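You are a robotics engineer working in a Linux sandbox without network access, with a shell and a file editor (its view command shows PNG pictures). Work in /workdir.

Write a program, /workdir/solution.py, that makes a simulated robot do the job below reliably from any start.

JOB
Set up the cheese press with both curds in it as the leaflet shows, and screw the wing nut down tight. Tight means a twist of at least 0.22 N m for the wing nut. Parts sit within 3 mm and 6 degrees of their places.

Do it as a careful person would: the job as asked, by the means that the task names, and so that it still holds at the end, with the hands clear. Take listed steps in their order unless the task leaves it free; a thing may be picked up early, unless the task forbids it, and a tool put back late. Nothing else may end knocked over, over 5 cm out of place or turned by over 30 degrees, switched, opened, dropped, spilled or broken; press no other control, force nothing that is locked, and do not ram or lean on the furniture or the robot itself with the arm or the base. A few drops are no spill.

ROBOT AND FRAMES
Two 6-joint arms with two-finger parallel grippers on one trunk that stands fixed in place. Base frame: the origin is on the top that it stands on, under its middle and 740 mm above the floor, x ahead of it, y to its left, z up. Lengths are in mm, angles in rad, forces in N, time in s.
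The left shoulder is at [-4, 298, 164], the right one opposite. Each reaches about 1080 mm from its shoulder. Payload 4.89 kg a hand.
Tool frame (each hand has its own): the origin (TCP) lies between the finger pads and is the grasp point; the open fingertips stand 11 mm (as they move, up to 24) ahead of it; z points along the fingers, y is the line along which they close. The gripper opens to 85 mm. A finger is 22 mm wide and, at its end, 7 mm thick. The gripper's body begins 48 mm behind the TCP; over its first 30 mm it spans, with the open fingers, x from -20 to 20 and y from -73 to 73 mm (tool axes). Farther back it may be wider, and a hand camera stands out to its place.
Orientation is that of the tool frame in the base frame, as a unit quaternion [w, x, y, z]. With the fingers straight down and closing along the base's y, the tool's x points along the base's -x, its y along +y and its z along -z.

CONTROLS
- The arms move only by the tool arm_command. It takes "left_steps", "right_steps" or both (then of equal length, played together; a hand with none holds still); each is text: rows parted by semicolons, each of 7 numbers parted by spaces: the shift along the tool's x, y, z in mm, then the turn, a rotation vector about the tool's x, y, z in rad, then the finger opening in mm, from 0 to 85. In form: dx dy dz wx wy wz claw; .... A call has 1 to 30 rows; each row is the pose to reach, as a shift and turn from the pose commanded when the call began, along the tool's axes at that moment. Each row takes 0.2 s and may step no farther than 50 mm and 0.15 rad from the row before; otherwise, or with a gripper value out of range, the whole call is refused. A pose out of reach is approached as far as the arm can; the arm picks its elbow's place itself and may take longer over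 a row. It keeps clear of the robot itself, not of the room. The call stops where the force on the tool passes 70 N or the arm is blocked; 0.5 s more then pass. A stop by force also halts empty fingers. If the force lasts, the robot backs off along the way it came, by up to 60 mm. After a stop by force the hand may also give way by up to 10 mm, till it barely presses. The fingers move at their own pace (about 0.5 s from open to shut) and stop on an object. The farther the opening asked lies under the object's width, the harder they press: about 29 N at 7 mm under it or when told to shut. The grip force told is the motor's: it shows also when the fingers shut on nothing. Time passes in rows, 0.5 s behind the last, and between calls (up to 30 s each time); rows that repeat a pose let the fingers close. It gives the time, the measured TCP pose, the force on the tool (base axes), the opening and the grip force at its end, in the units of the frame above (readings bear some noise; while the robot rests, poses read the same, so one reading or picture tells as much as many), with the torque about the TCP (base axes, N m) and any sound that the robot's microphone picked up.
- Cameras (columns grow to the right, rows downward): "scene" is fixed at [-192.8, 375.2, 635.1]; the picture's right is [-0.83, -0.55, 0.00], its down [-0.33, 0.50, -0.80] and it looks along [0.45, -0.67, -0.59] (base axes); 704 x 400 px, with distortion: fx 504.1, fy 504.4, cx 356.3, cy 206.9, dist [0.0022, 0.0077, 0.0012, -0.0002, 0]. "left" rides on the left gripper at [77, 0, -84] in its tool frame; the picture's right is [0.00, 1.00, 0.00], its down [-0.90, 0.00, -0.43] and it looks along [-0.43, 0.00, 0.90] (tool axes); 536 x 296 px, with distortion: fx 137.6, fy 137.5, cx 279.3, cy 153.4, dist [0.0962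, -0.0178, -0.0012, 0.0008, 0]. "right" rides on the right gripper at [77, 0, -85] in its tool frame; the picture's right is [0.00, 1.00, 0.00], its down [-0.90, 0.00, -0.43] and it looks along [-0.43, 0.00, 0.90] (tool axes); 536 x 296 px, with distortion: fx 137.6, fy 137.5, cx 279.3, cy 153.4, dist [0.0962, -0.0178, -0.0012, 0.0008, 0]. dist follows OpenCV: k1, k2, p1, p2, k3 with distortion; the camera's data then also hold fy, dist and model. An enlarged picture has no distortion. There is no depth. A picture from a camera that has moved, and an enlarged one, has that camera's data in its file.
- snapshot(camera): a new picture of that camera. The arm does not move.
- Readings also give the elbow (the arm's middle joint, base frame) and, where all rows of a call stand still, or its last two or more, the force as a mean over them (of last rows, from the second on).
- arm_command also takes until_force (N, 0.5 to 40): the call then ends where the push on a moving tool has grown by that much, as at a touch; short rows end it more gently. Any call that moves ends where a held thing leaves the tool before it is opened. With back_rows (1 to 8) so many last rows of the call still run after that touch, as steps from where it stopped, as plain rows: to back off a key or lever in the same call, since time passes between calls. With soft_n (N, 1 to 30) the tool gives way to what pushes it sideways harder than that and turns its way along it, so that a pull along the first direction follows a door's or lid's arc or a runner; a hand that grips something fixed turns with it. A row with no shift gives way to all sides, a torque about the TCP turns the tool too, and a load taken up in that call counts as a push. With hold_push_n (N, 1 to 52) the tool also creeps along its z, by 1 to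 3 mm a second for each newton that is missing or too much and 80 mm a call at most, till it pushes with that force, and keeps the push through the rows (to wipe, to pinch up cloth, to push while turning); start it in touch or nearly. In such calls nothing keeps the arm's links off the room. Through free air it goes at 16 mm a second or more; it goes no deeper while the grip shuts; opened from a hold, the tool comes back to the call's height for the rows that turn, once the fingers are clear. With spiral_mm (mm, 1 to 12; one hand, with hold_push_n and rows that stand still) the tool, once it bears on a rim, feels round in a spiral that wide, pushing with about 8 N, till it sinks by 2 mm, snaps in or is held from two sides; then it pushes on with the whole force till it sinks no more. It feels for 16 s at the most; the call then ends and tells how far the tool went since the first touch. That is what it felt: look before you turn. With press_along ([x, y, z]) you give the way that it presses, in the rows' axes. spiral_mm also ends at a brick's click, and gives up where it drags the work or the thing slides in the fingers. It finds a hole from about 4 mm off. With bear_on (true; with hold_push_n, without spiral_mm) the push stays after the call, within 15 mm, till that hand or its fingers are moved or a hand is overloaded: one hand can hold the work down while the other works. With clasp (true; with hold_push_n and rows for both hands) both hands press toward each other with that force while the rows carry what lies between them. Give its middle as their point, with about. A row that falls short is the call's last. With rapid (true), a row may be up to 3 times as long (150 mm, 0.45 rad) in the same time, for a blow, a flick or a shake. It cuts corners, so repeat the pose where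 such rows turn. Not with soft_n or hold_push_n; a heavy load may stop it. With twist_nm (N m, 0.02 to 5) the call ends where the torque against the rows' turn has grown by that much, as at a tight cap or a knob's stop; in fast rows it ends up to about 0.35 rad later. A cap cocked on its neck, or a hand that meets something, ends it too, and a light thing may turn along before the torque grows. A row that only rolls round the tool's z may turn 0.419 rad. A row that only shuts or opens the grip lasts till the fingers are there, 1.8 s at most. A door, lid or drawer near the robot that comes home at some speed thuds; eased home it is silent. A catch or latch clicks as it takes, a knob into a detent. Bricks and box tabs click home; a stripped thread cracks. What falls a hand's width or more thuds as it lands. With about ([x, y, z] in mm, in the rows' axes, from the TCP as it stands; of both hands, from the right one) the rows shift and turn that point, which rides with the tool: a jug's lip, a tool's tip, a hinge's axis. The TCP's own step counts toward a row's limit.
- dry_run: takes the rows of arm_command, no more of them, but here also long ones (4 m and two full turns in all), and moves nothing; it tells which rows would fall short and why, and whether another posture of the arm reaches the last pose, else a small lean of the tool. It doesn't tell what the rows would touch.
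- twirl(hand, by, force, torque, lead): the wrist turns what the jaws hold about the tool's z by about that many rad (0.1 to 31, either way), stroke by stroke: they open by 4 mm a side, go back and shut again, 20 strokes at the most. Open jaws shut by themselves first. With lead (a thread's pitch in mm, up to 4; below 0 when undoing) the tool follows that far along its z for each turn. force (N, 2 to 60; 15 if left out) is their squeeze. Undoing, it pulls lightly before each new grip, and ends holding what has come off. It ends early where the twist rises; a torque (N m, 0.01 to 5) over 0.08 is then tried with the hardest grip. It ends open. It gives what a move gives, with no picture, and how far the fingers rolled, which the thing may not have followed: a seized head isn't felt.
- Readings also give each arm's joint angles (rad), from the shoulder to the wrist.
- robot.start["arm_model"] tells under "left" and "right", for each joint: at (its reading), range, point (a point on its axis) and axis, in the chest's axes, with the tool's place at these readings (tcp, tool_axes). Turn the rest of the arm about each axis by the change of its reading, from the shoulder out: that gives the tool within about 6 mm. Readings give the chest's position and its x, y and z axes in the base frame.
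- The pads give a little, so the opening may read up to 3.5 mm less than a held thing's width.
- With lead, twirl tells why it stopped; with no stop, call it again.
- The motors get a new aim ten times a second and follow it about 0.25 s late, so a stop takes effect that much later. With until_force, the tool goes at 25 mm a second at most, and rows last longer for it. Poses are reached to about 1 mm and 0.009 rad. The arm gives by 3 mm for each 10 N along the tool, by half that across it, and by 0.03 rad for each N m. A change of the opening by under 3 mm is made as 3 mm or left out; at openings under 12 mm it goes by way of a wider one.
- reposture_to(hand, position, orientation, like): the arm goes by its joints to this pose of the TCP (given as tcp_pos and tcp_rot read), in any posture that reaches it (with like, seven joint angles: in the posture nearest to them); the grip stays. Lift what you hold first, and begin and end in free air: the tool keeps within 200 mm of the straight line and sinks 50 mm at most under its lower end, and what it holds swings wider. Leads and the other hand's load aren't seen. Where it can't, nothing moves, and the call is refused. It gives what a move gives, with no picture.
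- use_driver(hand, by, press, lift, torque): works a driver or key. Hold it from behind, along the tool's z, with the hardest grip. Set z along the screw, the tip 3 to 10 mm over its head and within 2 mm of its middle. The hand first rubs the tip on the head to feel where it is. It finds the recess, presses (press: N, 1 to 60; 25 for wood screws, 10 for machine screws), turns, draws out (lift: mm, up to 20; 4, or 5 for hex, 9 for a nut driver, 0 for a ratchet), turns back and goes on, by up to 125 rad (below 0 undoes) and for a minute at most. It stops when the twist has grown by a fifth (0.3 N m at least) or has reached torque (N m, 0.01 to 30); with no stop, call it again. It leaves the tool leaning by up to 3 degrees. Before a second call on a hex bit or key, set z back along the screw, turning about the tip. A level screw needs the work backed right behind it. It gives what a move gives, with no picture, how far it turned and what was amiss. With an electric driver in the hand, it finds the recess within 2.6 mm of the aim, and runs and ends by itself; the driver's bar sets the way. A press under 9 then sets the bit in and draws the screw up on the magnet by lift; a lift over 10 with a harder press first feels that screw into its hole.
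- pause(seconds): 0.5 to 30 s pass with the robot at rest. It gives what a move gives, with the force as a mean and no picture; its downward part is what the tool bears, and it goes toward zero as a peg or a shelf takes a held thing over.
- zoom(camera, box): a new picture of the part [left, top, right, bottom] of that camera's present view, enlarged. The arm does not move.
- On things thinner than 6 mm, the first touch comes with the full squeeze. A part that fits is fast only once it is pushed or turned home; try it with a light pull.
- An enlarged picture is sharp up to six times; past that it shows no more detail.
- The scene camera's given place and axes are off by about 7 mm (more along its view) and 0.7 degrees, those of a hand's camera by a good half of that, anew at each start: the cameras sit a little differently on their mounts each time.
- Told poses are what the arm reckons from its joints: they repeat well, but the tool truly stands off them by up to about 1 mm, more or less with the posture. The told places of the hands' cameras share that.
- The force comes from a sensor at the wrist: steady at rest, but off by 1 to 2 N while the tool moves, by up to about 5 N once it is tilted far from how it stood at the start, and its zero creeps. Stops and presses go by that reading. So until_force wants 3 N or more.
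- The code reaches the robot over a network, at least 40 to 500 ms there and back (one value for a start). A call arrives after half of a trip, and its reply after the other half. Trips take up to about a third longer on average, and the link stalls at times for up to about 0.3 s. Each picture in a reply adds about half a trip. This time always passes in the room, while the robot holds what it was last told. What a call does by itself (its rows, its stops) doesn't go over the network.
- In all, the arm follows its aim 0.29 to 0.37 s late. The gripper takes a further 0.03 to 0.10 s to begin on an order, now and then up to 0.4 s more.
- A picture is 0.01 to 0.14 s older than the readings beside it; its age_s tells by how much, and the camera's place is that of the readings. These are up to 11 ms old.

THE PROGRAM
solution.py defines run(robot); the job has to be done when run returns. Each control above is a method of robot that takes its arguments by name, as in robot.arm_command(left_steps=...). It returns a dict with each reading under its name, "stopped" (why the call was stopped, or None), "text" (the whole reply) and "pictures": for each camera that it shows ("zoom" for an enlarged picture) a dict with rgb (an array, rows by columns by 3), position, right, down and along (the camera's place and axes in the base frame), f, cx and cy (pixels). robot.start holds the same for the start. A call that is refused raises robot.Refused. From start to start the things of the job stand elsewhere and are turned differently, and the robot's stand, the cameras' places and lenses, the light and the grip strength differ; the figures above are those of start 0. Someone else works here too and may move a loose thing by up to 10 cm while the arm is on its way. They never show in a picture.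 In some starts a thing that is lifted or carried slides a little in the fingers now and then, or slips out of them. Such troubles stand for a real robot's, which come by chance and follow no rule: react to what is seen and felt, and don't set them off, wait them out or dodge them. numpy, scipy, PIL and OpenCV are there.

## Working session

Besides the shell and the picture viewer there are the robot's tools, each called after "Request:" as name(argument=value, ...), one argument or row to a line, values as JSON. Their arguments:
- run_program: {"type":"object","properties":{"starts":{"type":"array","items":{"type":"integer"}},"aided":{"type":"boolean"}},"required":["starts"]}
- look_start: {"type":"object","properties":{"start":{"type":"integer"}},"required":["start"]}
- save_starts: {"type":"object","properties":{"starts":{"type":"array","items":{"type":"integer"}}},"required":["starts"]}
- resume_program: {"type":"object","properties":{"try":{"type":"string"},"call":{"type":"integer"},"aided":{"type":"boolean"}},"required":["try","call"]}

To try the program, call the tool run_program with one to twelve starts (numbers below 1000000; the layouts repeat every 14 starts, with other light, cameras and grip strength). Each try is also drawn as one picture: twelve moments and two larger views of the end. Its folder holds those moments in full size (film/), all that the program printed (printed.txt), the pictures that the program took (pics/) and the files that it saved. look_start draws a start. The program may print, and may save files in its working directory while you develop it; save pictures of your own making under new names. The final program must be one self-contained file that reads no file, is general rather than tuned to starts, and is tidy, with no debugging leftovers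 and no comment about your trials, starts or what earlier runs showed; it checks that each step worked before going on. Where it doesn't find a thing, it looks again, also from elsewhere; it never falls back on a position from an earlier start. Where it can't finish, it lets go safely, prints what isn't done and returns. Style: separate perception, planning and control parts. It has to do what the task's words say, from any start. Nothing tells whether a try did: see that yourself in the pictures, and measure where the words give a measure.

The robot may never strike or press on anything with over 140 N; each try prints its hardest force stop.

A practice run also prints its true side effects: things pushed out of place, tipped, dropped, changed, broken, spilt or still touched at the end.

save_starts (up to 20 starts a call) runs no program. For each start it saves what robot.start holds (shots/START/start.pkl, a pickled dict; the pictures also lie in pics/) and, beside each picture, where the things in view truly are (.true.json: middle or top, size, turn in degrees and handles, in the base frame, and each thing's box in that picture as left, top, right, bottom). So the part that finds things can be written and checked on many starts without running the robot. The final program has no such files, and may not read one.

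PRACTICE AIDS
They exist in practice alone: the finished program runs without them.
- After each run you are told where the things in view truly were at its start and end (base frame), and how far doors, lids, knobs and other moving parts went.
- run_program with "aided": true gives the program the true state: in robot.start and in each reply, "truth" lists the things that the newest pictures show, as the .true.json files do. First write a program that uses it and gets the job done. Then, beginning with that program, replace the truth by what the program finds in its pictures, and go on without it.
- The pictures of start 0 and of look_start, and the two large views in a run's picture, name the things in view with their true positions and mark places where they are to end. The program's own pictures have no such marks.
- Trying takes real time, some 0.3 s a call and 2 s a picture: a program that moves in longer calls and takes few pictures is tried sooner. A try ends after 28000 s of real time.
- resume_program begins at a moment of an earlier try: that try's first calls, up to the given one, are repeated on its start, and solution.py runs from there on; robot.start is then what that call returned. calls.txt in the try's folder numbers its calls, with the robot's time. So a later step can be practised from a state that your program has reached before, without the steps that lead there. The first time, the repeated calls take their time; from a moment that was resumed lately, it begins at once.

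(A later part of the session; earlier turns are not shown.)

```bash
cd /workdir && ls -la . src dev | head -100 && wc -l src/*.py && cat src/s0_geometry.py
```

```text
.:
total 40
drwxr-xr-x  8 agent agent 4096 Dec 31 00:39 .
drwxr-xr-x 22 root  root  4096 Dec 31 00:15 ..
drwxr-xr-x  3 agent agent 4096 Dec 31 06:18 dev
drwxr-xr-x  2 agent agent 4096 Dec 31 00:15 pics
drwxr-xr-x 43 agent agent 4096 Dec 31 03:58 runs
drwxr-xr-x 16 agent agent 4096 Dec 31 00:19 shots
-rw-r--r--  1 agent agent   97 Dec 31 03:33 solution.py
drwxr-xr-x  2 agent agent 4096 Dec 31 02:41 src
drwxr-xr-x  3 agent agent 4096 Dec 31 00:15 start0

dev:
total 33208
drwxr-xr-x 3 agent agent    4096 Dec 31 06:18 .
drwxr-xr-x 8 agent agent    4096 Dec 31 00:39 ..
drwxr-xr-x 2 agent agent    4096 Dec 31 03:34 __pycache__
-rw-r--r-- 1 agent agent 2393085 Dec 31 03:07 a.png
-rw-r--r-- 1 agent agent 1612466 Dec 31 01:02 b.png
-rw-r--r-- 1 agent agent    2191 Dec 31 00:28 ba0.py
-rw-r--r-- 1 agent agent 3379693 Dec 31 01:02 c.png
-rw-r--r-- 1 agent agent     176 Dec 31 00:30 cal004.npy
-rw-r--r-- 1 agent agent     744 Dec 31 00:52 calls.py
-rw-r--r-- 1 agent agent    1064 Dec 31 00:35 cover.py
-rw-r--r-- 1 agent agent     705 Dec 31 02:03 data.py
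-rw-r--r-- 1 agent agent  634097 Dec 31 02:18 det_11.pkl
-rw-r--r-- 1 agent agent  675986 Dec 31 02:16 det_28.pkl
-rw-r--r-- 1 agent agent  632478 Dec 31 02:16 det_29.pkl
-rw-r--r-- 1 agent agent  628848 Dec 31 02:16 det_30.pkl
-rw-r--r-- 1 agent agent  649197 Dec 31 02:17 det_31.pkl
-rw-r--r-- 1 agent agent  794169 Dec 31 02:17 det_32.pkl
-rw-r--r-- 1 agent agent  625873 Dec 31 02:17 det_33.pkl
-rw-r--r-- 1 agent agent  630038 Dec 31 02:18 det_34.pkl
-rw-r--r-- 1 agent agent  668521 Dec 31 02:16 det_35.pkl
-rw-r--r-- 1 agent agent  644904 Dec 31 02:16 det_36.pkl
-rw-r--r-- 1 agent agent  655369 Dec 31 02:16 det_38.pkl
-rw-r--r-- 1 agent agent  641041 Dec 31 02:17 det_40.pkl
-rw-r--r-- 1 agent agent  644506 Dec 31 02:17 det_41.pkl
-rw-r--r-- 1 agent agent  623565 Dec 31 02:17 det_9.pkl
-rw-r--r-- 1 agent agent    3846 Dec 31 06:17 drv.py
-rw-r--r-- 1 agent agent    1360 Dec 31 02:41 dry.py
-rw-r--r-- 1 agent agent     209 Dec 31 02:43 ed.py
-rw-r--r-- 1 agent agent    1153 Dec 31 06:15 err.py
-rw-r--r-- 1 agent agent   86743 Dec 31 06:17 final.py
-rw-r--r-- 1 agent agent    1294 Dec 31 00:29 geo.py
-rw-r--r-- 1 agent agent    5194 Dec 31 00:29 geo2.py
-rw-r--r-- 1 agent agent     605 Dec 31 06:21 k1.txt
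-rw-r--r-- 1 agent agent     778 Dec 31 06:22 k2.txt
-rw-r--r-- 1 agent agent    3302 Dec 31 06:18 kin.py
-rw-r--r-- 1 agent agent     893 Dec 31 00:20 lay.py
-rw-r--r-- 1 agent agent    3992 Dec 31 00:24 lib0.py
-rw-r--r-- 1 agent agent     988 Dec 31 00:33 mast.py
-rw-r--r-- 1 agent agent     290 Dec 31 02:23 mk.py
-rw-r--r-- 1 agent agent     459 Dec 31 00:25 mont.py
-rw-r--r-- 1 agent agent     256 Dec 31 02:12 mount_11.npy
-rw-r--r-- 1 agent agent     256 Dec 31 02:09 mount_28.npy
-rw-r--r-- 1 agent agent     256 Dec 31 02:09 mount_29.npy
-rw-r--r-- 1 agent agent     256 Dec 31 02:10 mount_30.npy
-rw-r--r-- 1 agent agent     256 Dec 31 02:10 mount_31.npy
-rw-r--r-- 1 agent agent     256 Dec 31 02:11 mount_32.npy
-rw-r--r-- 1 agent agent     256 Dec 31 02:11 mount_33.npy
-rw-r--r-- 1 agent agent     256 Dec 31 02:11 mount_34.npy
-rw-r--r-- 1 agent agent     256 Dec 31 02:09 mount_35.npy
-rw-r--r-- 1 agent agent     256 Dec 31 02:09 mount_36.npy
-rw-r--r-- 1 agent agent     256 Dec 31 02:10 mount_38.npy
-rw-r--r-- 1 agent agent     256 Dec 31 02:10 mount_40.npy
-rw-r--r-- 1 agent agent     256 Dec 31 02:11 mount_41.npy
-rw-r--r-- 1 agent agent     256 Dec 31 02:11 mount_9.npy
-rw-r--r-- 1 agent agent  475173 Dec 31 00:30 o_bar1.png
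-rw-r--r-- 1 agent agent  644378 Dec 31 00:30 o_base1.png
-rw-r--r-- 1 agent agent  538149 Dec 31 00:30 o_base2.png
-rw-r--r-- 1 agent agent  473600 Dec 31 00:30 o_blk1.png
-rw-r--r-- 1 agent agent  485997 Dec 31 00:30 o_crd1.png
-rw-r--r-- 1 agent agent  510408 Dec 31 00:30 o_fol1.png
-rw-r--r-- 1 agent agent  486016 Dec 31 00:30 o_fol2.png
-rw-r--r-- 1 agent agent  510881 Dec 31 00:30 o_mld1.png
-rw-r--r-- 1 agent agent  546923 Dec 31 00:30 o_mld2.png
-rw-r--r-- 1 agent agent  478974 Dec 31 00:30 o_nut1.png
-rw-r--r-- 1 agent agent  495979 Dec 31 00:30 o_nut2.png
-rw-r--r-- 1 agent agent  615384 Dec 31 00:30 o_pan1.png
-rw-r--r-- 1 agent agent  632461 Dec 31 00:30 o_pan2.png
-rw-r--r-- 1 agent agent  601521 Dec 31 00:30 o_rod1.png
-rw-r--r-- 1 agent agent  460947 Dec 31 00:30 o_rod2.png
-rw-r--r-- 1 agent agent  537684 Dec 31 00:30 o_spr1.png
-rw-r--r-- 1 agent agent  473400 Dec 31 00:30 o_wash1.png
-rw-r--r-- 1 agent agent  343926 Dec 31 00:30 r1.png
-rw-r--r-- 1 agent agent  297738 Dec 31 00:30 r2.png
-rw-r--r-- 1 agent agent  289529 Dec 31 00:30 r3.png
-rw-r--r-- 1 agent agent  282042 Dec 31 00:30 r4.png
-rw-r--r-- 1 agent agent  322545 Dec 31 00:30 r5.png
-rw-r--r-- 1 agent agent  426916 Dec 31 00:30 r6.png
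-rw-r--r-- 1 agent agent    1087 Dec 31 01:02 rec.py
-rw-r--r-- 1 agent agent    1692 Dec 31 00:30 rectify.py
-rw-r--r-- 1 agent agent 1641294 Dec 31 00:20 scenes0.png
-rw-r--r-- 1 agent agent 1726007 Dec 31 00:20 scenes1.png
-rw-r--r-- 1 agent agent 1723056 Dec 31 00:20 scenes2.png
-rw-r--r-- 1 agent agent  931618 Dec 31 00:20 scenes3.png
-rw-r--r-- 1 agent agent   88680 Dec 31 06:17 sol.py
-rw-r--r-- 1 agent agent     821 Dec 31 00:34 t1.py
  317 src/s0_geometry.py
  229 src/s1a_fit.py
  219 src/s1b_scan.py
  102 src/s2a_arm.py
  279 src/s2b_plan.py
  158 src/s3_control.py
  476 src/s4_job.py
 1780 total
"""Assemble the cheese press as its leaflet shows and screw the wing nut tight.

The right hand does the work and looks with its own camera; the left one stands aside.
Lengths are in mm and angles in rad. A pose is a 4 x 4 matrix in the base frame.

    GEOMETRY    poses and the shapes of the kit and the hand
    PERCEPTION  finding the parts and fitting their outlines to pictures
    PLANNING    arm kinematics, clearances, grasps and paths
    CONTROL     moving, gripping, feeling and taking pictures
    THE JOB     the leaflet's steps, each with its check
"""
import collections
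import contextlib
import copy
import functools
import itertools
from dataclasses import dataclass, field

import cv2
import numpy as np
from scipy import ndimage
from scipy.spatial import cKDTree
from scipy.spatial.transform import Rotation

# ======================================================================================
# GEOMETRY
# ======================================================================================

PI = np.pi
X, Y, Z = np.eye(3)


def shift(x=0.0, y=0.0, z=0.0):
    pose = np.eye(4)
    pose[:3, 3] = x, y, z
    return pose


def turn(rotation_vector):
    pose = np.eye(4)
    pose[:3, :3] = cv2.Rodrigues(np.array(rotation_vector, float))[0]
    return pose


def placed(position, yaw=0.0):
    return shift(*position) @ turn(Z * yaw)


def inverse(pose):
    result = np.eye(4)
    result[:3, :3] = pose[:3, :3].T
    result[:3, 3] = -pose[:3, :3].T @ pose[:3, 3]
    return result


def apply(pose, points):
    return np.asarray(points, float) @ pose[:3, :3].T + pose[:3, 3]


def rotation_of(pose):
    return Rotation.from_matrix(pose[:3, :3]).as_rotvec()


def yaw_of(pose):
    return np.arctan2(pose[1, 0], pose[0, 0])


def lean_of(pose):
    """The angle between the pose's z and the vertical."""
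    return np.arccos(np.clip(pose[2, 2], -1, 1))


def wrapped(angle, period=2 * PI):
    return (angle + period / 2) % period - period / 2


def length(vectors):
    return np.linalg.norm(vectors, axis=-1)


def unit(vectors):
    return vectors / (length(vectors)[..., None] + 1e-12)


def flat_gap(pose, other):
    return length(pose[:2, 3] - other[:2, 3])


def between(start, end, share):
    """The pose at that share of the straight way from start to end."""
    pose = start @ turn(rotation_of(inverse(start) @ end) * share)
    pose[:3, 3] = start[:3, 3] + share * (end[:3, 3] - start[:3, 3])
    return pose


def tool_down(position, heading, tilt=0.0):
    """A hand that points down, with its camera looking toward heading; tilt raises that look."""
    return placed(position, heading) @ turn(Y * (PI - tilt))


class Solid:
    """A union of boxes (x0, x1, y0, y1, z0, z1) and upright tubes (x, y, bore, radius, z0, z1)."""

    def __init__(self, boxes=(), tubes=()):
        boxes = np.sort(np.array(boxes, float).reshape(-1, 3, 2), axis=2)
        self.low, self.high = boxes[..., 0], boxes[..., 1]
        self.tubes = np.array(tubes, float).reshape(-1, 6)
        around = [[(x - r, x + r), (y - r, y + r), (z0, z1)] for x, y, _, r, z0, z1 in self.tubes]
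        self.corners = np.array([corner for box in [*boxes, *around] for corner in itertools.product(*box)])
        self.bounds = self.corners.min(axis=0), self.corners.max(axis=0)

    def distance(self, points):
        """How far each point lies outside; below zero inside."""
        points = points[:, None]
        over = np.maximum(self.low - points, points - self.high)
        x, y, bore, radius, z0, z1 = self.tubes.T
        radial = np.hypot(points[..., 0] - x, points[..., 1] - y)
        ring = np.stack([np.maximum(radial - radius, np.where(bore > 0, bore - radial, -radius)),
                         np.maximum(z0 - points[..., 2], points[..., 2] - z1)], axis=-1)
        gaps = [length(np.maximum(d, 0)) + np.minimum(d.max(axis=-1), 0) for d in (over, ring)]
        return np.hstack(gaps).min(axis=1)

    def hides(self, points, eye, grow):
        """Whether the solid, grown by that much, stands between each point and the eye."""
        points = points[:, None]
        ray = eye - points + 1e-7
        a, b = (self.low - grow - points) / ray, (self.high + grow - points) / ray
        enter, leave = np.minimum(a, b).max(axis=-1), np.maximum(a, b).min(axis=-1)
        hidden = (np.maximum(enter, 0) < np.minimum(leave, 1)).any(axis=1)

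        x, y, bore, radius, z0, z1 = self.tubes.T
        a, b = (z0 - grow - points[..., 2]) / ray[..., 2], (z1 + grow - points[..., 2]) / ray[..., 2]
        dx, dy = points[..., 0] - x, points[..., 1] - y
        square = ray[..., 0] ** 2 + ray[..., 1] ** 2
        nearest = -(dx * ray[..., 0] + dy * ray[..., 1]) / square
        miss = (dx ** 2 + dy ** 2) / square - nearest ** 2
        outer = np.sqrt(np.maximum((radius + grow) ** 2 / square - miss, 0))
        inner = np.sqrt(np.maximum(np.where(bore > 0, bore - grow, 0) ** 2 / square - miss, 0))
        enter = np.maximum(np.maximum(np.minimum(a, b), nearest - outer), 0)
        leave = np.minimum(np.minimum(np.maximum(a, b), nearest + outer), 1)
        through_bore = (nearest - inner <= enter) & (leave <= nearest + inner)
        return hidden | ((enter < leave) & ~through_bore).any(axis=1)

    def surface(self, spacing):
        def span(a, b):
            return np.linspace(a, b, int(np.ceil((b - a) / spacing)) + 1)

        points = []
        for low, high in zip(self.low, self.high):
            grid = np.stack(np.meshgrid(*map(span, low, high)), axis=-1).reshape(-1, 3)
            points.append(grid[((grid == low) | (grid == high)).any(axis=1)])
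        for x, y, bore, radius, z0, z1 in self.tubes:
            for r, z in itertools.product(span(bore, radius), span(z0, z1)):
                if r == radius or z in (z0, z1):
                    points.append(ring(r, z, x, y, count=int(2 * PI * r / spacing) + 3)[0])
        return np.vstack(points)


def ring(radius, z, x=0.0, y=0.0, count=None):
    """Points and tangents along a level circle."""
    angle = np.linspace(0, 2 * PI, count or int(np.clip(2.5 * radius, 24, 56)), endpoint=False)
    cos, sin, zero = np.cos(angle), np.sin(angle), np.zeros_like(angle)
    return np.c_[x + radius * cos, y + radius * sin, z + zero], np.c_[-sin, cos, zero]


def line(start, end, count=None):
    start, end = np.array(start, float), np.array(end, float)
    count = count or int(np.clip(1.6 * np.sqrt(length(end - start)), 3, 24))
    share = (np.arange(count)[:, None] + 0.5) / count
    return start + share * (end - start), np.tile(unit(end - start), (count, 1))


def rectangle(half_x, half_y, z):
    corners = [(half_x, half_y, z), (-half_x, half_y, z), (-half_x, -half_y, z), (half_x, -half_y, z)]
    return [line(corners[k - 1], corners[k]) for k in range(4)]


def block(half_x, half_y, z0, z1):
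    uprights = [line((sx * half_x, sy * half_y, z0), (sx * half_x, sy * half_y, z1))
                for sx in (-1, 1) for sy in (-1, 1)]
    return rectangle(half_x, half_y, z0) + rectangle(half_x, half_y, z1) + uprights


class Shape:
    """A part in its own frame: it stands on z = 0 and its long side lies along x.

    edges are its sharp edges, posts its upright cylinders (radius, z0, z1), whose outline depends
    on the eye. It looks the same again after a turn by period; 0 means that it is round. A
    reversible part is the same upside down.
    """

    def __init__(self, name, solid, edges, posts=(), period=0.0, reversible=False):
        self.name, self.solid, self.posts, self.period, self.reversible = name, solid, posts, period, reversible
        self.points = np.vstack([points for points, _ in edges])
        self.tangents = np.vstack([tangents for _, tangents in edges])
        self.cloud = solid.surface(5.0)
        self.height = self.cloud[:, 2].max()
        self.radius = length(self.cloud[:, :2]).max()
        self.scale = np.ones(3)

    def squeezed(self, width):
        """The same shape, with its outline pressed to that width along y."""
        shape = copy.copy(self)
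        shape.scale = np.array([1, width / (2 * self.radius), 1])
        return shape

    def guises(self, pose):
        """All poses that put the shape where this one does."""
        if not self.period and lean_of(pose) > 0.02:
            pose = pose @ turn(Z * np.arctan2(pose[2, 1], pose[2, 0]))
        flips = [np.eye(4), shift(z=self.height) @ turn(Y * PI)][:1 + self.reversible]
        return [pose @ flip @ turn(Z * spin) for flip in flips
                for spin in np.arange(0, 2 * PI - 0.01, self.period or PI / 12)]

    def outline(self, eye):
        """The edge points and their tangents that an eye at that place sees."""
        edges, eye = [(self.points, self.tangents)], eye / self.scale
        bearing, away = np.arctan2(eye[1], eye[0]), length(eye[:2])
        for radius, z0, z1 in self.posts:
            if away > 1.2 * radius:
                for side in bearing + np.array([-1, 1]) * np.arccos(radius / away):
                    x, y = radius * np.cos(side), radius * np.sin(side)
                    edges.append(line((x, y, z0), (x, y, z1), int(3 * np.sqrt(z1 - z0))))
        points, tangents = (np.vstack(column) for column in zip(*edges))
        seen = ~self.solid.hides(points, eye, -0.12)
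        return points[seen] * self.scale, unit(tangents[seen] * self.scale)


def wing_edges():
    profile = [(9, 2.2), (15.3, 5), (21.8, 13.5), (21.2, 19.5), (18.5, 22), (13, 22), (9, 13)]
    return [line((end * x0, side, z0), (end * x1, side, z1))
            for end in (-1, 1) for side in (-2.4, 2.4)
            for (x0, z0), (x1, z1) in zip(profile, profile[1:])]


BOARD_TOP, RAIL_TOP, ROD_TOP, ROD_RADIUS, PITCH = 24.0, 30.0, 180.0, 4.0, 1.25
PAN_FLOOR, MOULD_FLOOR, SEAT_OFFSET, FOLLOWER_SHOULDER = 4.0, 3.0, 52.0, 44.0

PRESS = Shape("press base",
              Solid([(-110, 110, -55, 55, 0, BOARD_TOP), (-70, 70, 43, 51, BOARD_TOP, RAIL_TOP),
                     (-70, 70, -51, -43, BOARD_TOP, RAIL_TOP)], [(0, 0, 0, ROD_RADIUS, BOARD_TOP, ROD_TOP - 1)]),
              block(110, 55, 0, BOARD_TOP) + [ring(3.05, ROD_TOP)]
              + [line((-70, y, RAIL_TOP), (70, y, RAIL_TOP)) for y in (-51, -43, 43, 51)],
              [(ROD_RADIUS, BOARD_TOP + 8, ROD_TOP - 2)], PI)
ROD_END = Shape("rod", Solid(tubes=[(0, 0, 0, ROD_RADIUS, -40, -1.8), (0, 0, 0, 3.05, -2, 0)]),
                [ring(3.05, 0, count=32), ring(ROD_RADIUS, -1.8, count=32)], [(ROD_RADIUS, -40, -2)])
PAN = Shape("whey pan",
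            Solid([(-94, 94, -42, 42, 0, PAN_FLOOR), (-94, 94, 40, 42, 0, 16), (-94, 94, -42, -40, 0, 16),
                   (92, 94, -42, 42, 0, 16), (-94, -92, -42, 42, 0, 16)],
                  [(side * SEAT_OFFSET, 0, 34.5, 36.5, 0, 10) for side in (-1, 1)]),
            block(94, 42, 0, 16) + rectangle(92, 40, 16) + [ring(4.75, PAN_FLOOR, count=32)]
            + [ring(radius, 10, side * SEAT_OFFSET, count=32) for side in (-1, 1) for radius in (34.5, 36.5)],
            period=PI)
MOULD = Shape("cheese mould", Solid(tubes=[(0, 0, 29.5, 32.5, 0, 62), (0, 0, 0, 32.5, 0, MOULD_FLOOR)]),
              [ring(32.5, 62), ring(29.5, 62), ring(32.5, 0)], [(32.5, 0, 62)])
CURD = Shape("curd", Solid(tubes=[(0, 0, 0, 27.4, 4, 38), (0, 0, 0, 24.4, 0, 42)]),
             [ring(24.4, 42), ring(27.4, 38), ring(27.4, 4), ring(24.4, 0)], [(27.4, 4, 38)], reversible=True)
FOLLOWER = Shape("follower",
                 Solid(tubes=[(0, 0, 0, 28.5, 0, 10), (0, 0, 0, 11, 10, FOLLOWER_SHOULDER),
                              (0, 0, 0, 3.9, FOLLOWER_SHOULDER, 51), (0, 0, 0, 2.3, 51, 54)]),
                 [ring(28.5, 0), ring(28.5, 10), ring(11, 10), ring(11, FOLLOWER_SHOULDER), ring(2.3, 54, count=10)],
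                 [(11, 10, FOLLOWER_SHOULDER), (3.9, FOLLOWER_SHOULDER, 50)])
BAR = Shape("crossbar", Solid([(-80, 80, -15, 15, 0, 16)]),
            block(80, 15, 0, 16) + [ring(4.7, 16)] + [ring(5.3, 16, side * SEAT_OFFSET) for side in (-1, 1)],
            period=PI, reversible=True)
SPRING = Shape("spring", Solid(tubes=[(0, 0, 6.2, 9.4, 1, 29), (0, 0, 7.3, 8.3, 0, 30)]),
               [ring(9.4, 29), ring(6.2, 29), ring(9.4, 1), ring(6.2, 1)], [(9.4, 1, 29)], reversible=True)
WASHER = Shape("washer", Solid(tubes=[(0, 0, 4.5, 14, 0, 4)]),
               [ring(14, 4, count=48), ring(4.5, 4), ring(14, 0)], reversible=True)
NUT = Shape("wing nut",
            Solid([(end * x0, end * x1, -2.3, 2.3, z0, z1) for end in (-1, 1)
                   for x0, x1, z0, z1 in ((8, 15, 5, 13), (13, 21, 13, 21.7), (10.5, 18, 9, 17))],
                  [(0, 0, 4.2, 9, 0, 11)]),
            [ring(9, 11, count=36), ring(4.2, 11), ring(9, 0)] + wing_edges(), [(9, 0, 11)], PI)
PEG_BLOCK = Shape("peg block", Solid([(-50, 50, -22, 22, 0, 10)]), block(50, 22, 0, 10), period=PI)
SLATE = Shape("slate", Solid([(-78, 78, -36, 36, 0, 8)]), block(78, 36, 0, 8), period=PI)

OPEN = 85.0


def finger_reach(opening):
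    """How far the fingertips stand ahead of the TCP: they swing on links as they close."""
    return np.sqrt(57.15 ** 2 - (opening / 2 - 4.9) ** 2) - 32.3


@functools.lru_cache(maxsize=None)
def gripper(opening):
    """Solids in the tool frame: the fingertips, the rest of the hand, and what the camera sees of it."""
    half, tip = opening / 2, finger_reach(opening)

    def pairs(*finger):
        return [(-x, x, side * max(half + y0, 0), side * min(half + y1, 73), z0, z1)
                for side in (-1, 1) for x, y0, y1, z0, z1 in finger]

    tips = pairs((11, 0, 7, tip - 38, tip), (7.5, 7, 13, tip - 40, tip - 6))
    links = pairs((15, 0, 16, tip - 50, tip - 38), (15, 0, 33, tip - 62, tip - 44), (20, -8, 42, -62, tip - 61))
    body = [(-20, 20, -73, 73, -100, -52), (-59, -30, -20, 20, -125, -82),
            (62, 102, -20, 20, -122, -82), (30, 70, -12, 12, -125, -104)]
    return Solid(tips), Solid(links + body, [(0, 0, 0, 39, -160, -98)]), Solid(tips + links + body[:1])


@dataclass(eq=False)
class Part:
    shape: Shape
    pose: np.ndarray

    @property
    def middle(self):
        return apply(self.pose, Z * self.shape.height / 2)

    @property
    def cloud(self):
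        return apply(self.pose, self.shape.cloud)

    @property
    def screen(self):
        return self.shape.solid, self.pose
```

```bash
cd /workdir && cat src/s2a_arm.py src/s2b_plan.py
```

```text
# ======================================================================================
# PLANNING
# ======================================================================================

# The mast between the arms, as capsules: two end points and a radius.
MAST = np.array([(0, 0, 0, 0, 0, 60, 52), (-70, 0, 108, 66, 0, 108, 28), (5, 0, 105, -170, 0, 890, 22)], float)


def capsule_distance(points, capsules):
    """How far each point lies outside the nearest capsule."""
    start, axis = capsules[:, :3], capsules[:, 3:6] - capsules[:, :3]
    offset = points[:, None] - start
    share = np.clip((offset * axis).sum(axis=-1) / (axis * axis).sum(axis=-1), 0, 1)
    return (length(offset - share[..., None] * axis) - capsules[:, 6]).min(axis=1)


def beads(capsules, spacing=25.0):
    """Centres and radii of balls that fill the capsules."""
    centres = [np.linspace(c[:3], c[3:6], int(length(c[3:6] - c[:3]) / spacing) + 2) for c in capsules]
    return np.vstack(centres), np.concatenate([np.full(len(p), c[6]) for p, c in zip(centres, capsules)])


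class Arm:
    """Kinematics of one arm with the elbow up and the wrist reaching outward."""

    def __init__(self, start, hand):
        chain = start["arm_model"][hand]
        joints = np.array(chain["point"])[[0, 1, 3, 4, 5, 6]]
        self.limits = np.array(chain["range"])[[0, 1, 3, 4, 5, 6]]
        self.mirror = np.diag([1.0, 1.0 if hand == "right" else -1.0, 1.0, 1.0])
        self.foot = joints[0] + start["chest position"]
        across = np.array(chain["axis"][1])
        reach = [length(np.cross(b - a, across)) for a, b in zip(joints[1:3], joints[2:4])]
        self.upper, self.fore = reach
        self.side = abs((joints[4] - joints[0]) @ across)
        self.knuckle = abs((joints[5] - joints[4]) @ chain["axis"][5])
        self.hand = abs((chain["tcp"] - joints[4]) @ chain["axis"][6])

    def frames(self, joints):
        """Poses of the shoulder, the elbow, the two wrist joints and the tool."""
        swing, lift, bend, pitch, roll, twist = joints
        shoulder = turn(Z * swing)
        elbow = shoulder @ turn(Y * lift) @ shift(z=self.upper)
        wrist = elbow @ turn(Y * bend) @ shift(z=self.fore) @ turn(-Y * pitch)
        centre = wrist @ shift(self.knuckle, self.side)
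        tool = centre @ turn(X * (PI / 2 - roll)) @ turn(Y * PI) @ turn(Z * twist) @ shift(z=self.hand)
        return [shift(*self.foot) @ self.mirror @ frame @ self.mirror
                for frame in (shoulder, elbow, wrist, centre, tool)]

    def tool(self, joints):
        return self.frames(joints)[-1]

    def solve(self, tool):
        """The joint angles for a tool pose, or None where it isn't reached with some room to spare."""
        tool = self.mirror @ shift(*-self.foot) @ tool @ self.mirror
        centre = tool[:3, 3] - self.hand * tool[:3, 2]
        if length(centre[:2]) < self.side + 20:
            return None
        swing = np.arctan2(centre[1], centre[0]) - np.arcsin(self.side / length(centre[:2]))
        tool = turn(-Z * swing) @ tool
        approach = tool[:3, 2]
        dip = np.arctan2(-approach[0], -approach[2])
        roll = np.arccos(np.clip(approach[1], -1, 1))
        twist = yaw_of(inverse(turn(Y * dip) @ turn(X * (PI / 2 - roll)) @ turn(Y * PI)) @ tool)
        wrist = tool[:3, 3] - self.hand * approach - self.knuckle * turn(Y * dip)[:3, 0]
        cosine = (wrist[0] ** 2 + wrist[2] ** 2 - self.upper ** 2 - self.fore ** 2) / (2 * self.upper * self.fore)
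        if abs(cosine) > 0.97:
            return None
        bend = np.arccos(cosine)
        lift = np.arctan2(wrist[0], wrist[2]) - np.arctan2(self.fore * np.sin(bend), self.upper + self.fore * cosine)
        joints = np.array([swing, lift, bend, lift + bend - dip, roll, twist])
        inside = (joints > self.limits[:, 0] + 0.04) & (joints < self.limits[:, 1] - 0.04)
        return joints if inside.all() and 0.35 < roll < PI - 0.35 else None

    def sweep(self, start, goal):
        """Poses from start to goal: a straight line if it is short, else by the joints. None if out of reach."""
        first, last = self.solve(start), self.solve(goal)
        if first is None or last is None:
            return None
        count = int(max(length((goal - start)[:3, 3]) / 25, abs(last - first).max() / 0.15)) + 1
        if count <= 7 and length(rotation_of(inverse(start) @ goal)) < 0.5:
            return [between(start, goal, k / count) for k in range(1, count + 1)]
        return [self.tool(first + (last - first) * k / count) for k in range(1, count)] + [goal]

    def capsules(self, joints):
        """The links: the first four up to the elbow, the last three the wrist."""
        shoulder, elbow, wrist, centre, tool = self.frames(joints)
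        inward = Y * self.mirror[1, 1]

        def link(frame, start, other, end, radius):
            return [*apply(frame, start), *apply(other, end), radius]

        return np.array([link(shoulder, -150 * Z, shoulder, 20 * Z, 62),
                         link(shoulder, 38 * inward, shoulder, 158 * inward, 60),
                         link(shoulder, 138 * inward, elbow, 138 * inward, 50),
                         link(elbow, 27 * inward, elbow, 147 * inward, 55),
                         link(elbow, 7 * inward, wrist, 7 * inward, 38),
                         link(wrist, -13 * inward, wrist, 127 * inward, 40),
                         link(wrist, self.side * inward - 10 * X, centre, 10 * X, 40),
                         link(tool, -(self.hand + 20) * Z, tool, -165 * Z, 40)])


CAMERA = shift(77, 0, -84.5) @ turn(-Y * np.arcsin(0.43)) @ turn(Z * PI / 2)   # roughly, in the tool frame
HAND_SKIN = gripper(OPEN)[1].surface(25.0)
ARM_BERTH = 22.0   # the robot keeps its arms this much farther from each other than from the mast
LOW = 45.0   # up to this height the pictures overstate what lies about


class Space:
    """Tells how much room the right arm has among a set of things."""

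    def __init__(self, arm, fixtures, solid_points, low_points):
        self.arm, self.fixtures, self.solid, self.low = arm, fixtures, solid_points, low_points
        self.tall = solid_points[solid_points[:, 2] > 70][::3]

    def spare(self, tool, opening, load=None):
        """The room beyond the least that is allowed: all but the last entry have to be above zero.

        load is a held part, with its pose in the tool frame. The last entry is for low clutter.
        """
        joints = self.arm.solve(tool)
        if joints is None:
            return np.full(8, -100.0)
        back, (tips, body, _) = inverse(tool), gripper(round(opening))

        def gap(solid, points, frame=back):
            local = apply(frame, points)
            low, high = solid.bounds
            local = local[((local > low - 30) & (local < high + 30)).all(axis=1)]
            return min(solid.distance(local).min(initial=30), 30)

        links, skin = self.arm.capsules(joints), apply(tool, HAND_SKIN)
        centres, radii = beads(links[4:])
        wrist = radii >= 40
        own = min(capsule_distance(skin, links[:3]).min(),
                  (capsule_distance(centres[wrist], links[:3]) - radii[wrist]).min())
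        every, every_radii = beads(links[2:], 40)
        fixed = min(capsule_distance(skin, self.fixtures).min(),
                    (capsule_distance(every, self.fixtures) - every_radii).min() - 15)
        reach = min(capsule_distance(self.tall, links[4:]).min(initial=99), (centres[:, 2] - radii).min() - LOW)
        floor = min(apply(tool, tips.corners)[:, 2].min() + 1.5 * length(tool[:2, 2]) - 0.7, skin[:, 2].min() - 8)
        carried, low = 30.0, min(gap(tips, self.low), gap(body, self.low))
        if load:
            pose, cloud = tool @ load.pose, apply(tool, load.cloud[::7])
            carried = min(gap(load.shape.solid, self.solid, inverse(pose)), cloud[:, 2].min(),
                          capsule_distance(cloud, np.vstack([links[:3], self.fixtures])).min())
            low = min(low, gap(load.shape.solid, self.low, inverse(pose)))
        return np.array([gap(tips, self.solid) - 0.8, gap(body, self.solid) - 4.5, floor, reach - 12,
                         own - 33, fixed - 15, carried, low])

    def discomfort(self, tools, opening):
        """A cost for standing at all these poses; infinite where one of them isn't allowed."""
        cost = 0.0
        for tool in tools:
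            spare = self.spare(tool, opening)
            if spare[:-1].min() < 0:
                return np.inf
            cost = max(cost, np.exp(-spare / 10).clip(0, 3).sum() + 0.03 * self.arm.solve(tool)[5] ** 2)
        return cost

    def route(self, start, goal, opening, load=None):
        """Legs from start to goal, each a list of poses, no higher than they need to be; None if there is no way."""
        ends = [(tool, self.spare(tool, opening, load)) for tool in (start, goal)]
        if ends[1][1][:-1].min() < -3.5:
            return None

        def roomy(tool, margin):
            need = [np.minimum([15, 15, 15, 10, 0, 10, 15, 15], margin),
                    *(spare - 1 + 0.01 * margin * flat_gap(end, tool) for end, spare in ends)]
            return (self.spare(tool, opening, load) >= np.min(need, axis=0)).all()

        def raised(tool, height, aside):
            """The pose at that height, moved away from the arm's foot and the mast if it is near them."""
            offsets = (tool[:3, 3] - [self.arm.foot, np.zeros(3)]) * [1, 1, 0]
            away = unit((offsets / length(offsets)[:, None] ** 4).sum(axis=0)) * (length(offsets).min() < 330)
            return shift(*away * aside + Z * max(height - tool[2, 3], 0)) @ tool

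        def rise(a, b):
            count = int(length(a[:3, 3] - b[:3, 3]) / 15) + 1
            return [between(a, b, k / count) for k in range(1, count + 1)]

        lowest = min(start[2, 3], goal[2, 3])
        if flat_gap(start, goal) > 130:   # things may have been moved since they were seen
            hang = max((tool[2, 3] - apply(tool, load.cloud)[:, 2].min() for tool in (start, goal) if load), default=0)
            lowest = max(lowest, MOULD.height + 12 + hang if load else ROD_TOP + 50)
        heights = np.arange(lowest, max(lowest + 1, 430), 30)
        for margin, aside, height in itertools.product((15, 4), (0, 70, 180), heights):
            a, b = raised(start, height, aside), raised(goal, height, aside)
            legs = [rise(start, a), self.arm.sweep(a, b), rise(b, goal)]
            if legs[1] and all(roomy(tool, margin) for tool in [*legs[1][::3], *itertools.chain(*legs)]):
                return legs
        return None


@dataclass
class Hold:
    """A way to hold a part: the point between the pads, and how far the fingertips reach past it."""
    width: float
    opening: float
    point: tuple
    bite: float
    cost: float = 0.0

    def tool(self, tilt):
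        """The tool's pose in the part's frame."""
        return tool_down(self.point, 0, tilt) @ shift(z=self.bite - finger_reach(self.width))


HOLDS = {
    PAN: [Hold(2, 16, (x, y, 13), 2.4, cost) for x, cost in ((30, 0), (-30, 1)) for y in (-41, 41)],
    MOULD: [Hold(65, OPEN, (0, 0, 52), 10)],
    CURD: [Hold(55, 76, (0, 0, 35), 5), Hold(55, 76, (0, 0, 24), 8, 6)],
    FOLLOWER: [Hold(22, 44, (0, 0, 34), 10)],
    BAR: [Hold(30, 52, (x, 0, 9), 6, cost) for x, cost in ((0, 0), (28, 1), (-28, 2))],
    SPRING: [Hold(19, 40, (0, 0, 18), 8), Hold(19, 40, (0, 0, 18), 3, 1), Hold(19, 40, (0, 0, 15), 0, 2)],
    WASHER: [Hold(28, 46, (0, 0, 2), 3.5), Hold(28, 46, (0, 0, 2), 1.1, 1)],
    NUT: [Hold(18, 36, (0, 0, 6), 3.3), Hold(18, 36, (0, 0, 9), 2, 1)],
}
TILTS = (0.0, 0.25, -0.25, 0.45, -0.45, 0.65, -0.65, 0.8, -0.8, -0.95)
STANDOFF = 45.0
WING_ROOM = 60.0   # the opening at which the fingers pass round the nut's wings


@dataclass(eq=False)
class Seat:
    """Where a part belongs on the press. The heights are those of its underside."""
    shape: Shape
    offset: float   # along the board, from the rod
    level: float    # when it is home
    entry: float    # where it first meets what guides it

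    def home(self, press):
        return press @ shift(self.offset, 0, self.level)


@dataclass
class Grasp:
    hold: Hold
    part: np.ndarray   # the part's pose, in the guise that tool refers to
    tool: np.ndarray   # the tool's pose in the part's frame
    cost: float


def backed(tool, distance):
    return tool @ shift(z=-distance)


def way_to_take(space, part, hold, tilt):
    """The roomiest grasp with that hold and tilt, or None."""
    grip = hold.tool(tilt)
    own = apply(inverse(grip), part.shape.cloud)
    if min(solid.distance(own).min() for solid in gripper(round(hold.opening))) < 0.5:
        return None
    best = Grasp(hold, part.pose, grip, np.inf)
    for pose in part.shape.guises(part.pose):
        tool = pose @ grip
        if abs(tool[2, 1]) < 0.25 and tool[2, 2] < -0.5:
            cost = space.discomfort([tool, backed(tool, STANDOFF)], hold.opening)
            cost += hold.cost + 2 * abs(tilt) + 2 * (1 + tool[2, 2]) + 3 * abs(tool[2, 1])
            if cost < best.cost and space.spare(tool, hold.width)[0] > -1:
                best = Grasp(hold, pose, grip, cost)
    return best if np.isfinite(best.cost) else None


def release_pose(shape, target, grip, rim, opening):
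    """Where the tool lets go: with the part at the target, or higher if the fingers would meet a rim."""
    tool = target @ grip
    tips = apply(tool, gripper(round(opening))[0].corners)[:, 2].min()
    return shift(z=max(rim + 1.5 - tips, 0) if shape is CURD else 0) @ tool


def way_to_set(space, shape, target, entry, hold, grip):
    """The cost and the guise of the target in which the hand has most room all the way down."""
    best, opening = (np.inf, None), min(hold.opening, hold.width + 12)
    for pose in shape.guises(target):
        if pose[2, 2] > 0:
            tool, top = release_pose(shape, pose, grip, entry, hold.width), shift(z=entry + 10 - pose[2, 3]) @ pose @ grip
            cost = space.discomfort([tool, between(tool, top, 0.5), top, shift(z=30) @ tool], opening)
            if cost < best[0]:
                best = cost, pose
    return best


def screwed(pose, axis, angle):
    """The pose after a clockwise turn by that angle down the thread, which stands at axis."""
    return shift(z=-PITCH * angle / (2 * PI)) @ axis @ turn(-Z * angle) @ inverse(axis) @ pose


def way_to_screw(space, poses, grip):
    """Of the nut's poses, the one from which the hand turns it farthest and with most room, and that angle."""
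    best = np.inf, None, 0.0
    for pose in poses:
        cost, wrist = 0.0, None
        for angle in np.linspace(0, PI, 9):
            tool = screwed(pose @ grip, pose, angle)
            cost = max(cost, space.discomfort([tool], WING_ROOM))
            if not np.isfinite(cost) or (angle and space.arm.solve(tool)[5] < wrist):
                break
            wrist = space.arm.solve(tool)[5]
            if angle and cost - 3 * angle < best[0]:
                best = cost - 3 * angle, pose, angle
    return best[1:]


def is_home(shape, pose, home):
    """Whether a measured pose is the home pose, with a margin for the measure's error."""
    error = min((inverse(home) @ guise for guise in shape.guises(pose)), key=lambda e: length(rotation_of(e)))
    middle = Z * shape.height / 2
    x, y, z = apply(error, middle) - middle
    play = 5.0 if shape in (CURD, FOLLOWER, SPRING) else 2.5   # a wall or the rod keeps these in place
    return np.hypot(x, y) < play and -4.5 < z < 2.2 and lean_of(error) < 0.085 and (
        shape not in (PAN, BAR) or abs(yaw_of(error)) < 0.06)


def choose_grasp(space, part, seat, press):
    """The best grasp for a loose part, and whether it also serves to seat the part."""
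    direct, indirect = [], []
    for tilt, hold in itertools.product(TILTS, HOLDS[part.shape]):
        if any(cost < hold.cost + 2 * abs(tilt) + 1 for cost, _ in direct):
            continue
        grasp = way_to_take(space, part, hold, tilt)
        if grasp:
            indirect.append((grasp.cost, grasp))
            if not tilt or part.shape not in (PAN, NUT):
                cost, _ = way_to_set(space, part.shape, seat.home(press), seat.entry, hold, grasp.tool)
                if np.isfinite(cost):
                    direct.append((grasp.cost + cost / 2, grasp))
    if not indirect:
        return None, False
    return min(direct or indirect, key=lambda way: way[0])[1], bool(direct)


def vantages(space, tool, opening, load, target, screens, through=False):
    """Two poses near tool and turned like it that together show best where the target is.

    With through, the second one is tool itself.
    """
    level = turn(Z * yaw_of(tool))[:3, :3]
    offsets = [level @ step for step in itertools.product((0, -70, -35, 35, 70), (0, -75, 75), (0, 35, 70))]
    poses, knowledge = [], []
    for offset in offsets:
        pose = shift(*offset) @ tool
        if offset.any() and min(space.spare(shift(z=z) @ pose, opening, load)[:-1].min() for z in (0, 60)) < 5:
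            continue
        camera = pose @ CAMERA
        points = apply(target.pose, target.shape.outline(apply(inverse(target.pose), camera[:3, 3]))[0])
        local = apply(inverse(camera), points)
        own = [(gripper(round(opening))[2], pose)] + ([(load.shape.solid, pose @ load.pose)] if load else [])
        seen = (abs(local[:, :2]) < [1.3, 0.85] * local[:, 2:]).all(axis=1)
        seen &= ~hidden(points, camera[:3, 3], [*own, *screens], 2.0)
        ray = target.middle - camera[:3, 3]
        poses.append(pose)
        knowledge.append(seen.mean() ** 2 * (np.eye(3) - np.outer(unit(ray), unit(ray))) * (200 / length(ray)) ** 2)

    def doubt(pair):
        a, b = pair
        spread = np.diag(np.linalg.inv(knowledge[a] + knowledge[b] + 0.01 * np.eye(3))) @ [1, 1, 0.4]
        return np.log(spread) + (flat_gap(poses[a], poses[b]) + 1.5 * length((poses[b] - tool)[:3, 3])) / 600

    pairs = itertools.product(range(len(poses)), range(1 if through else len(poses)))
    return [poses[k] for k in min(pairs, key=doubt)]


def free_spot(space, part, hold, grip, press):
    """An upright pose on the bare table for a part, where the hand can set it down and take it well."""
    taken = cKDTree(np.vstack([space.solid, space.low])[:, :2])
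    spots = [np.array([x, y, 0.0]) for x in range(120, 500, 20) for y in range(-480, 200, 20)]
    spots = [spot for spot in spots if length((spot - space.arm.foot)[:2]) > 270 and length(spot) > 190]
    room = taken.query(np.array(spots)[:, :2])[0].clip(0, part.shape.radius + 50)
    detour = np.array([length(spot - part.pose[:3, 3]) + length(spot - press[:3, 3]) for spot in spots])
    for k in np.argsort(detour / 40 - room)[:60]:
        for yaw in np.arange(0, part.shape.period or 0.1, PI / 6):
            pose = placed(spots[k], yaw)
            if taken.query(apply(pose, part.shape.cloud)[:, :2])[0].min() > 12:
                _, pose = way_to_set(space, part.shape, pose, 0.0, hold, grip)
                if pose is not None and any(way_to_take(space, Part(part.shape, pose), h, 0.0)
                                            for h in HOLDS[part.shape] if not h.cost):
                    return pose
    return None
```

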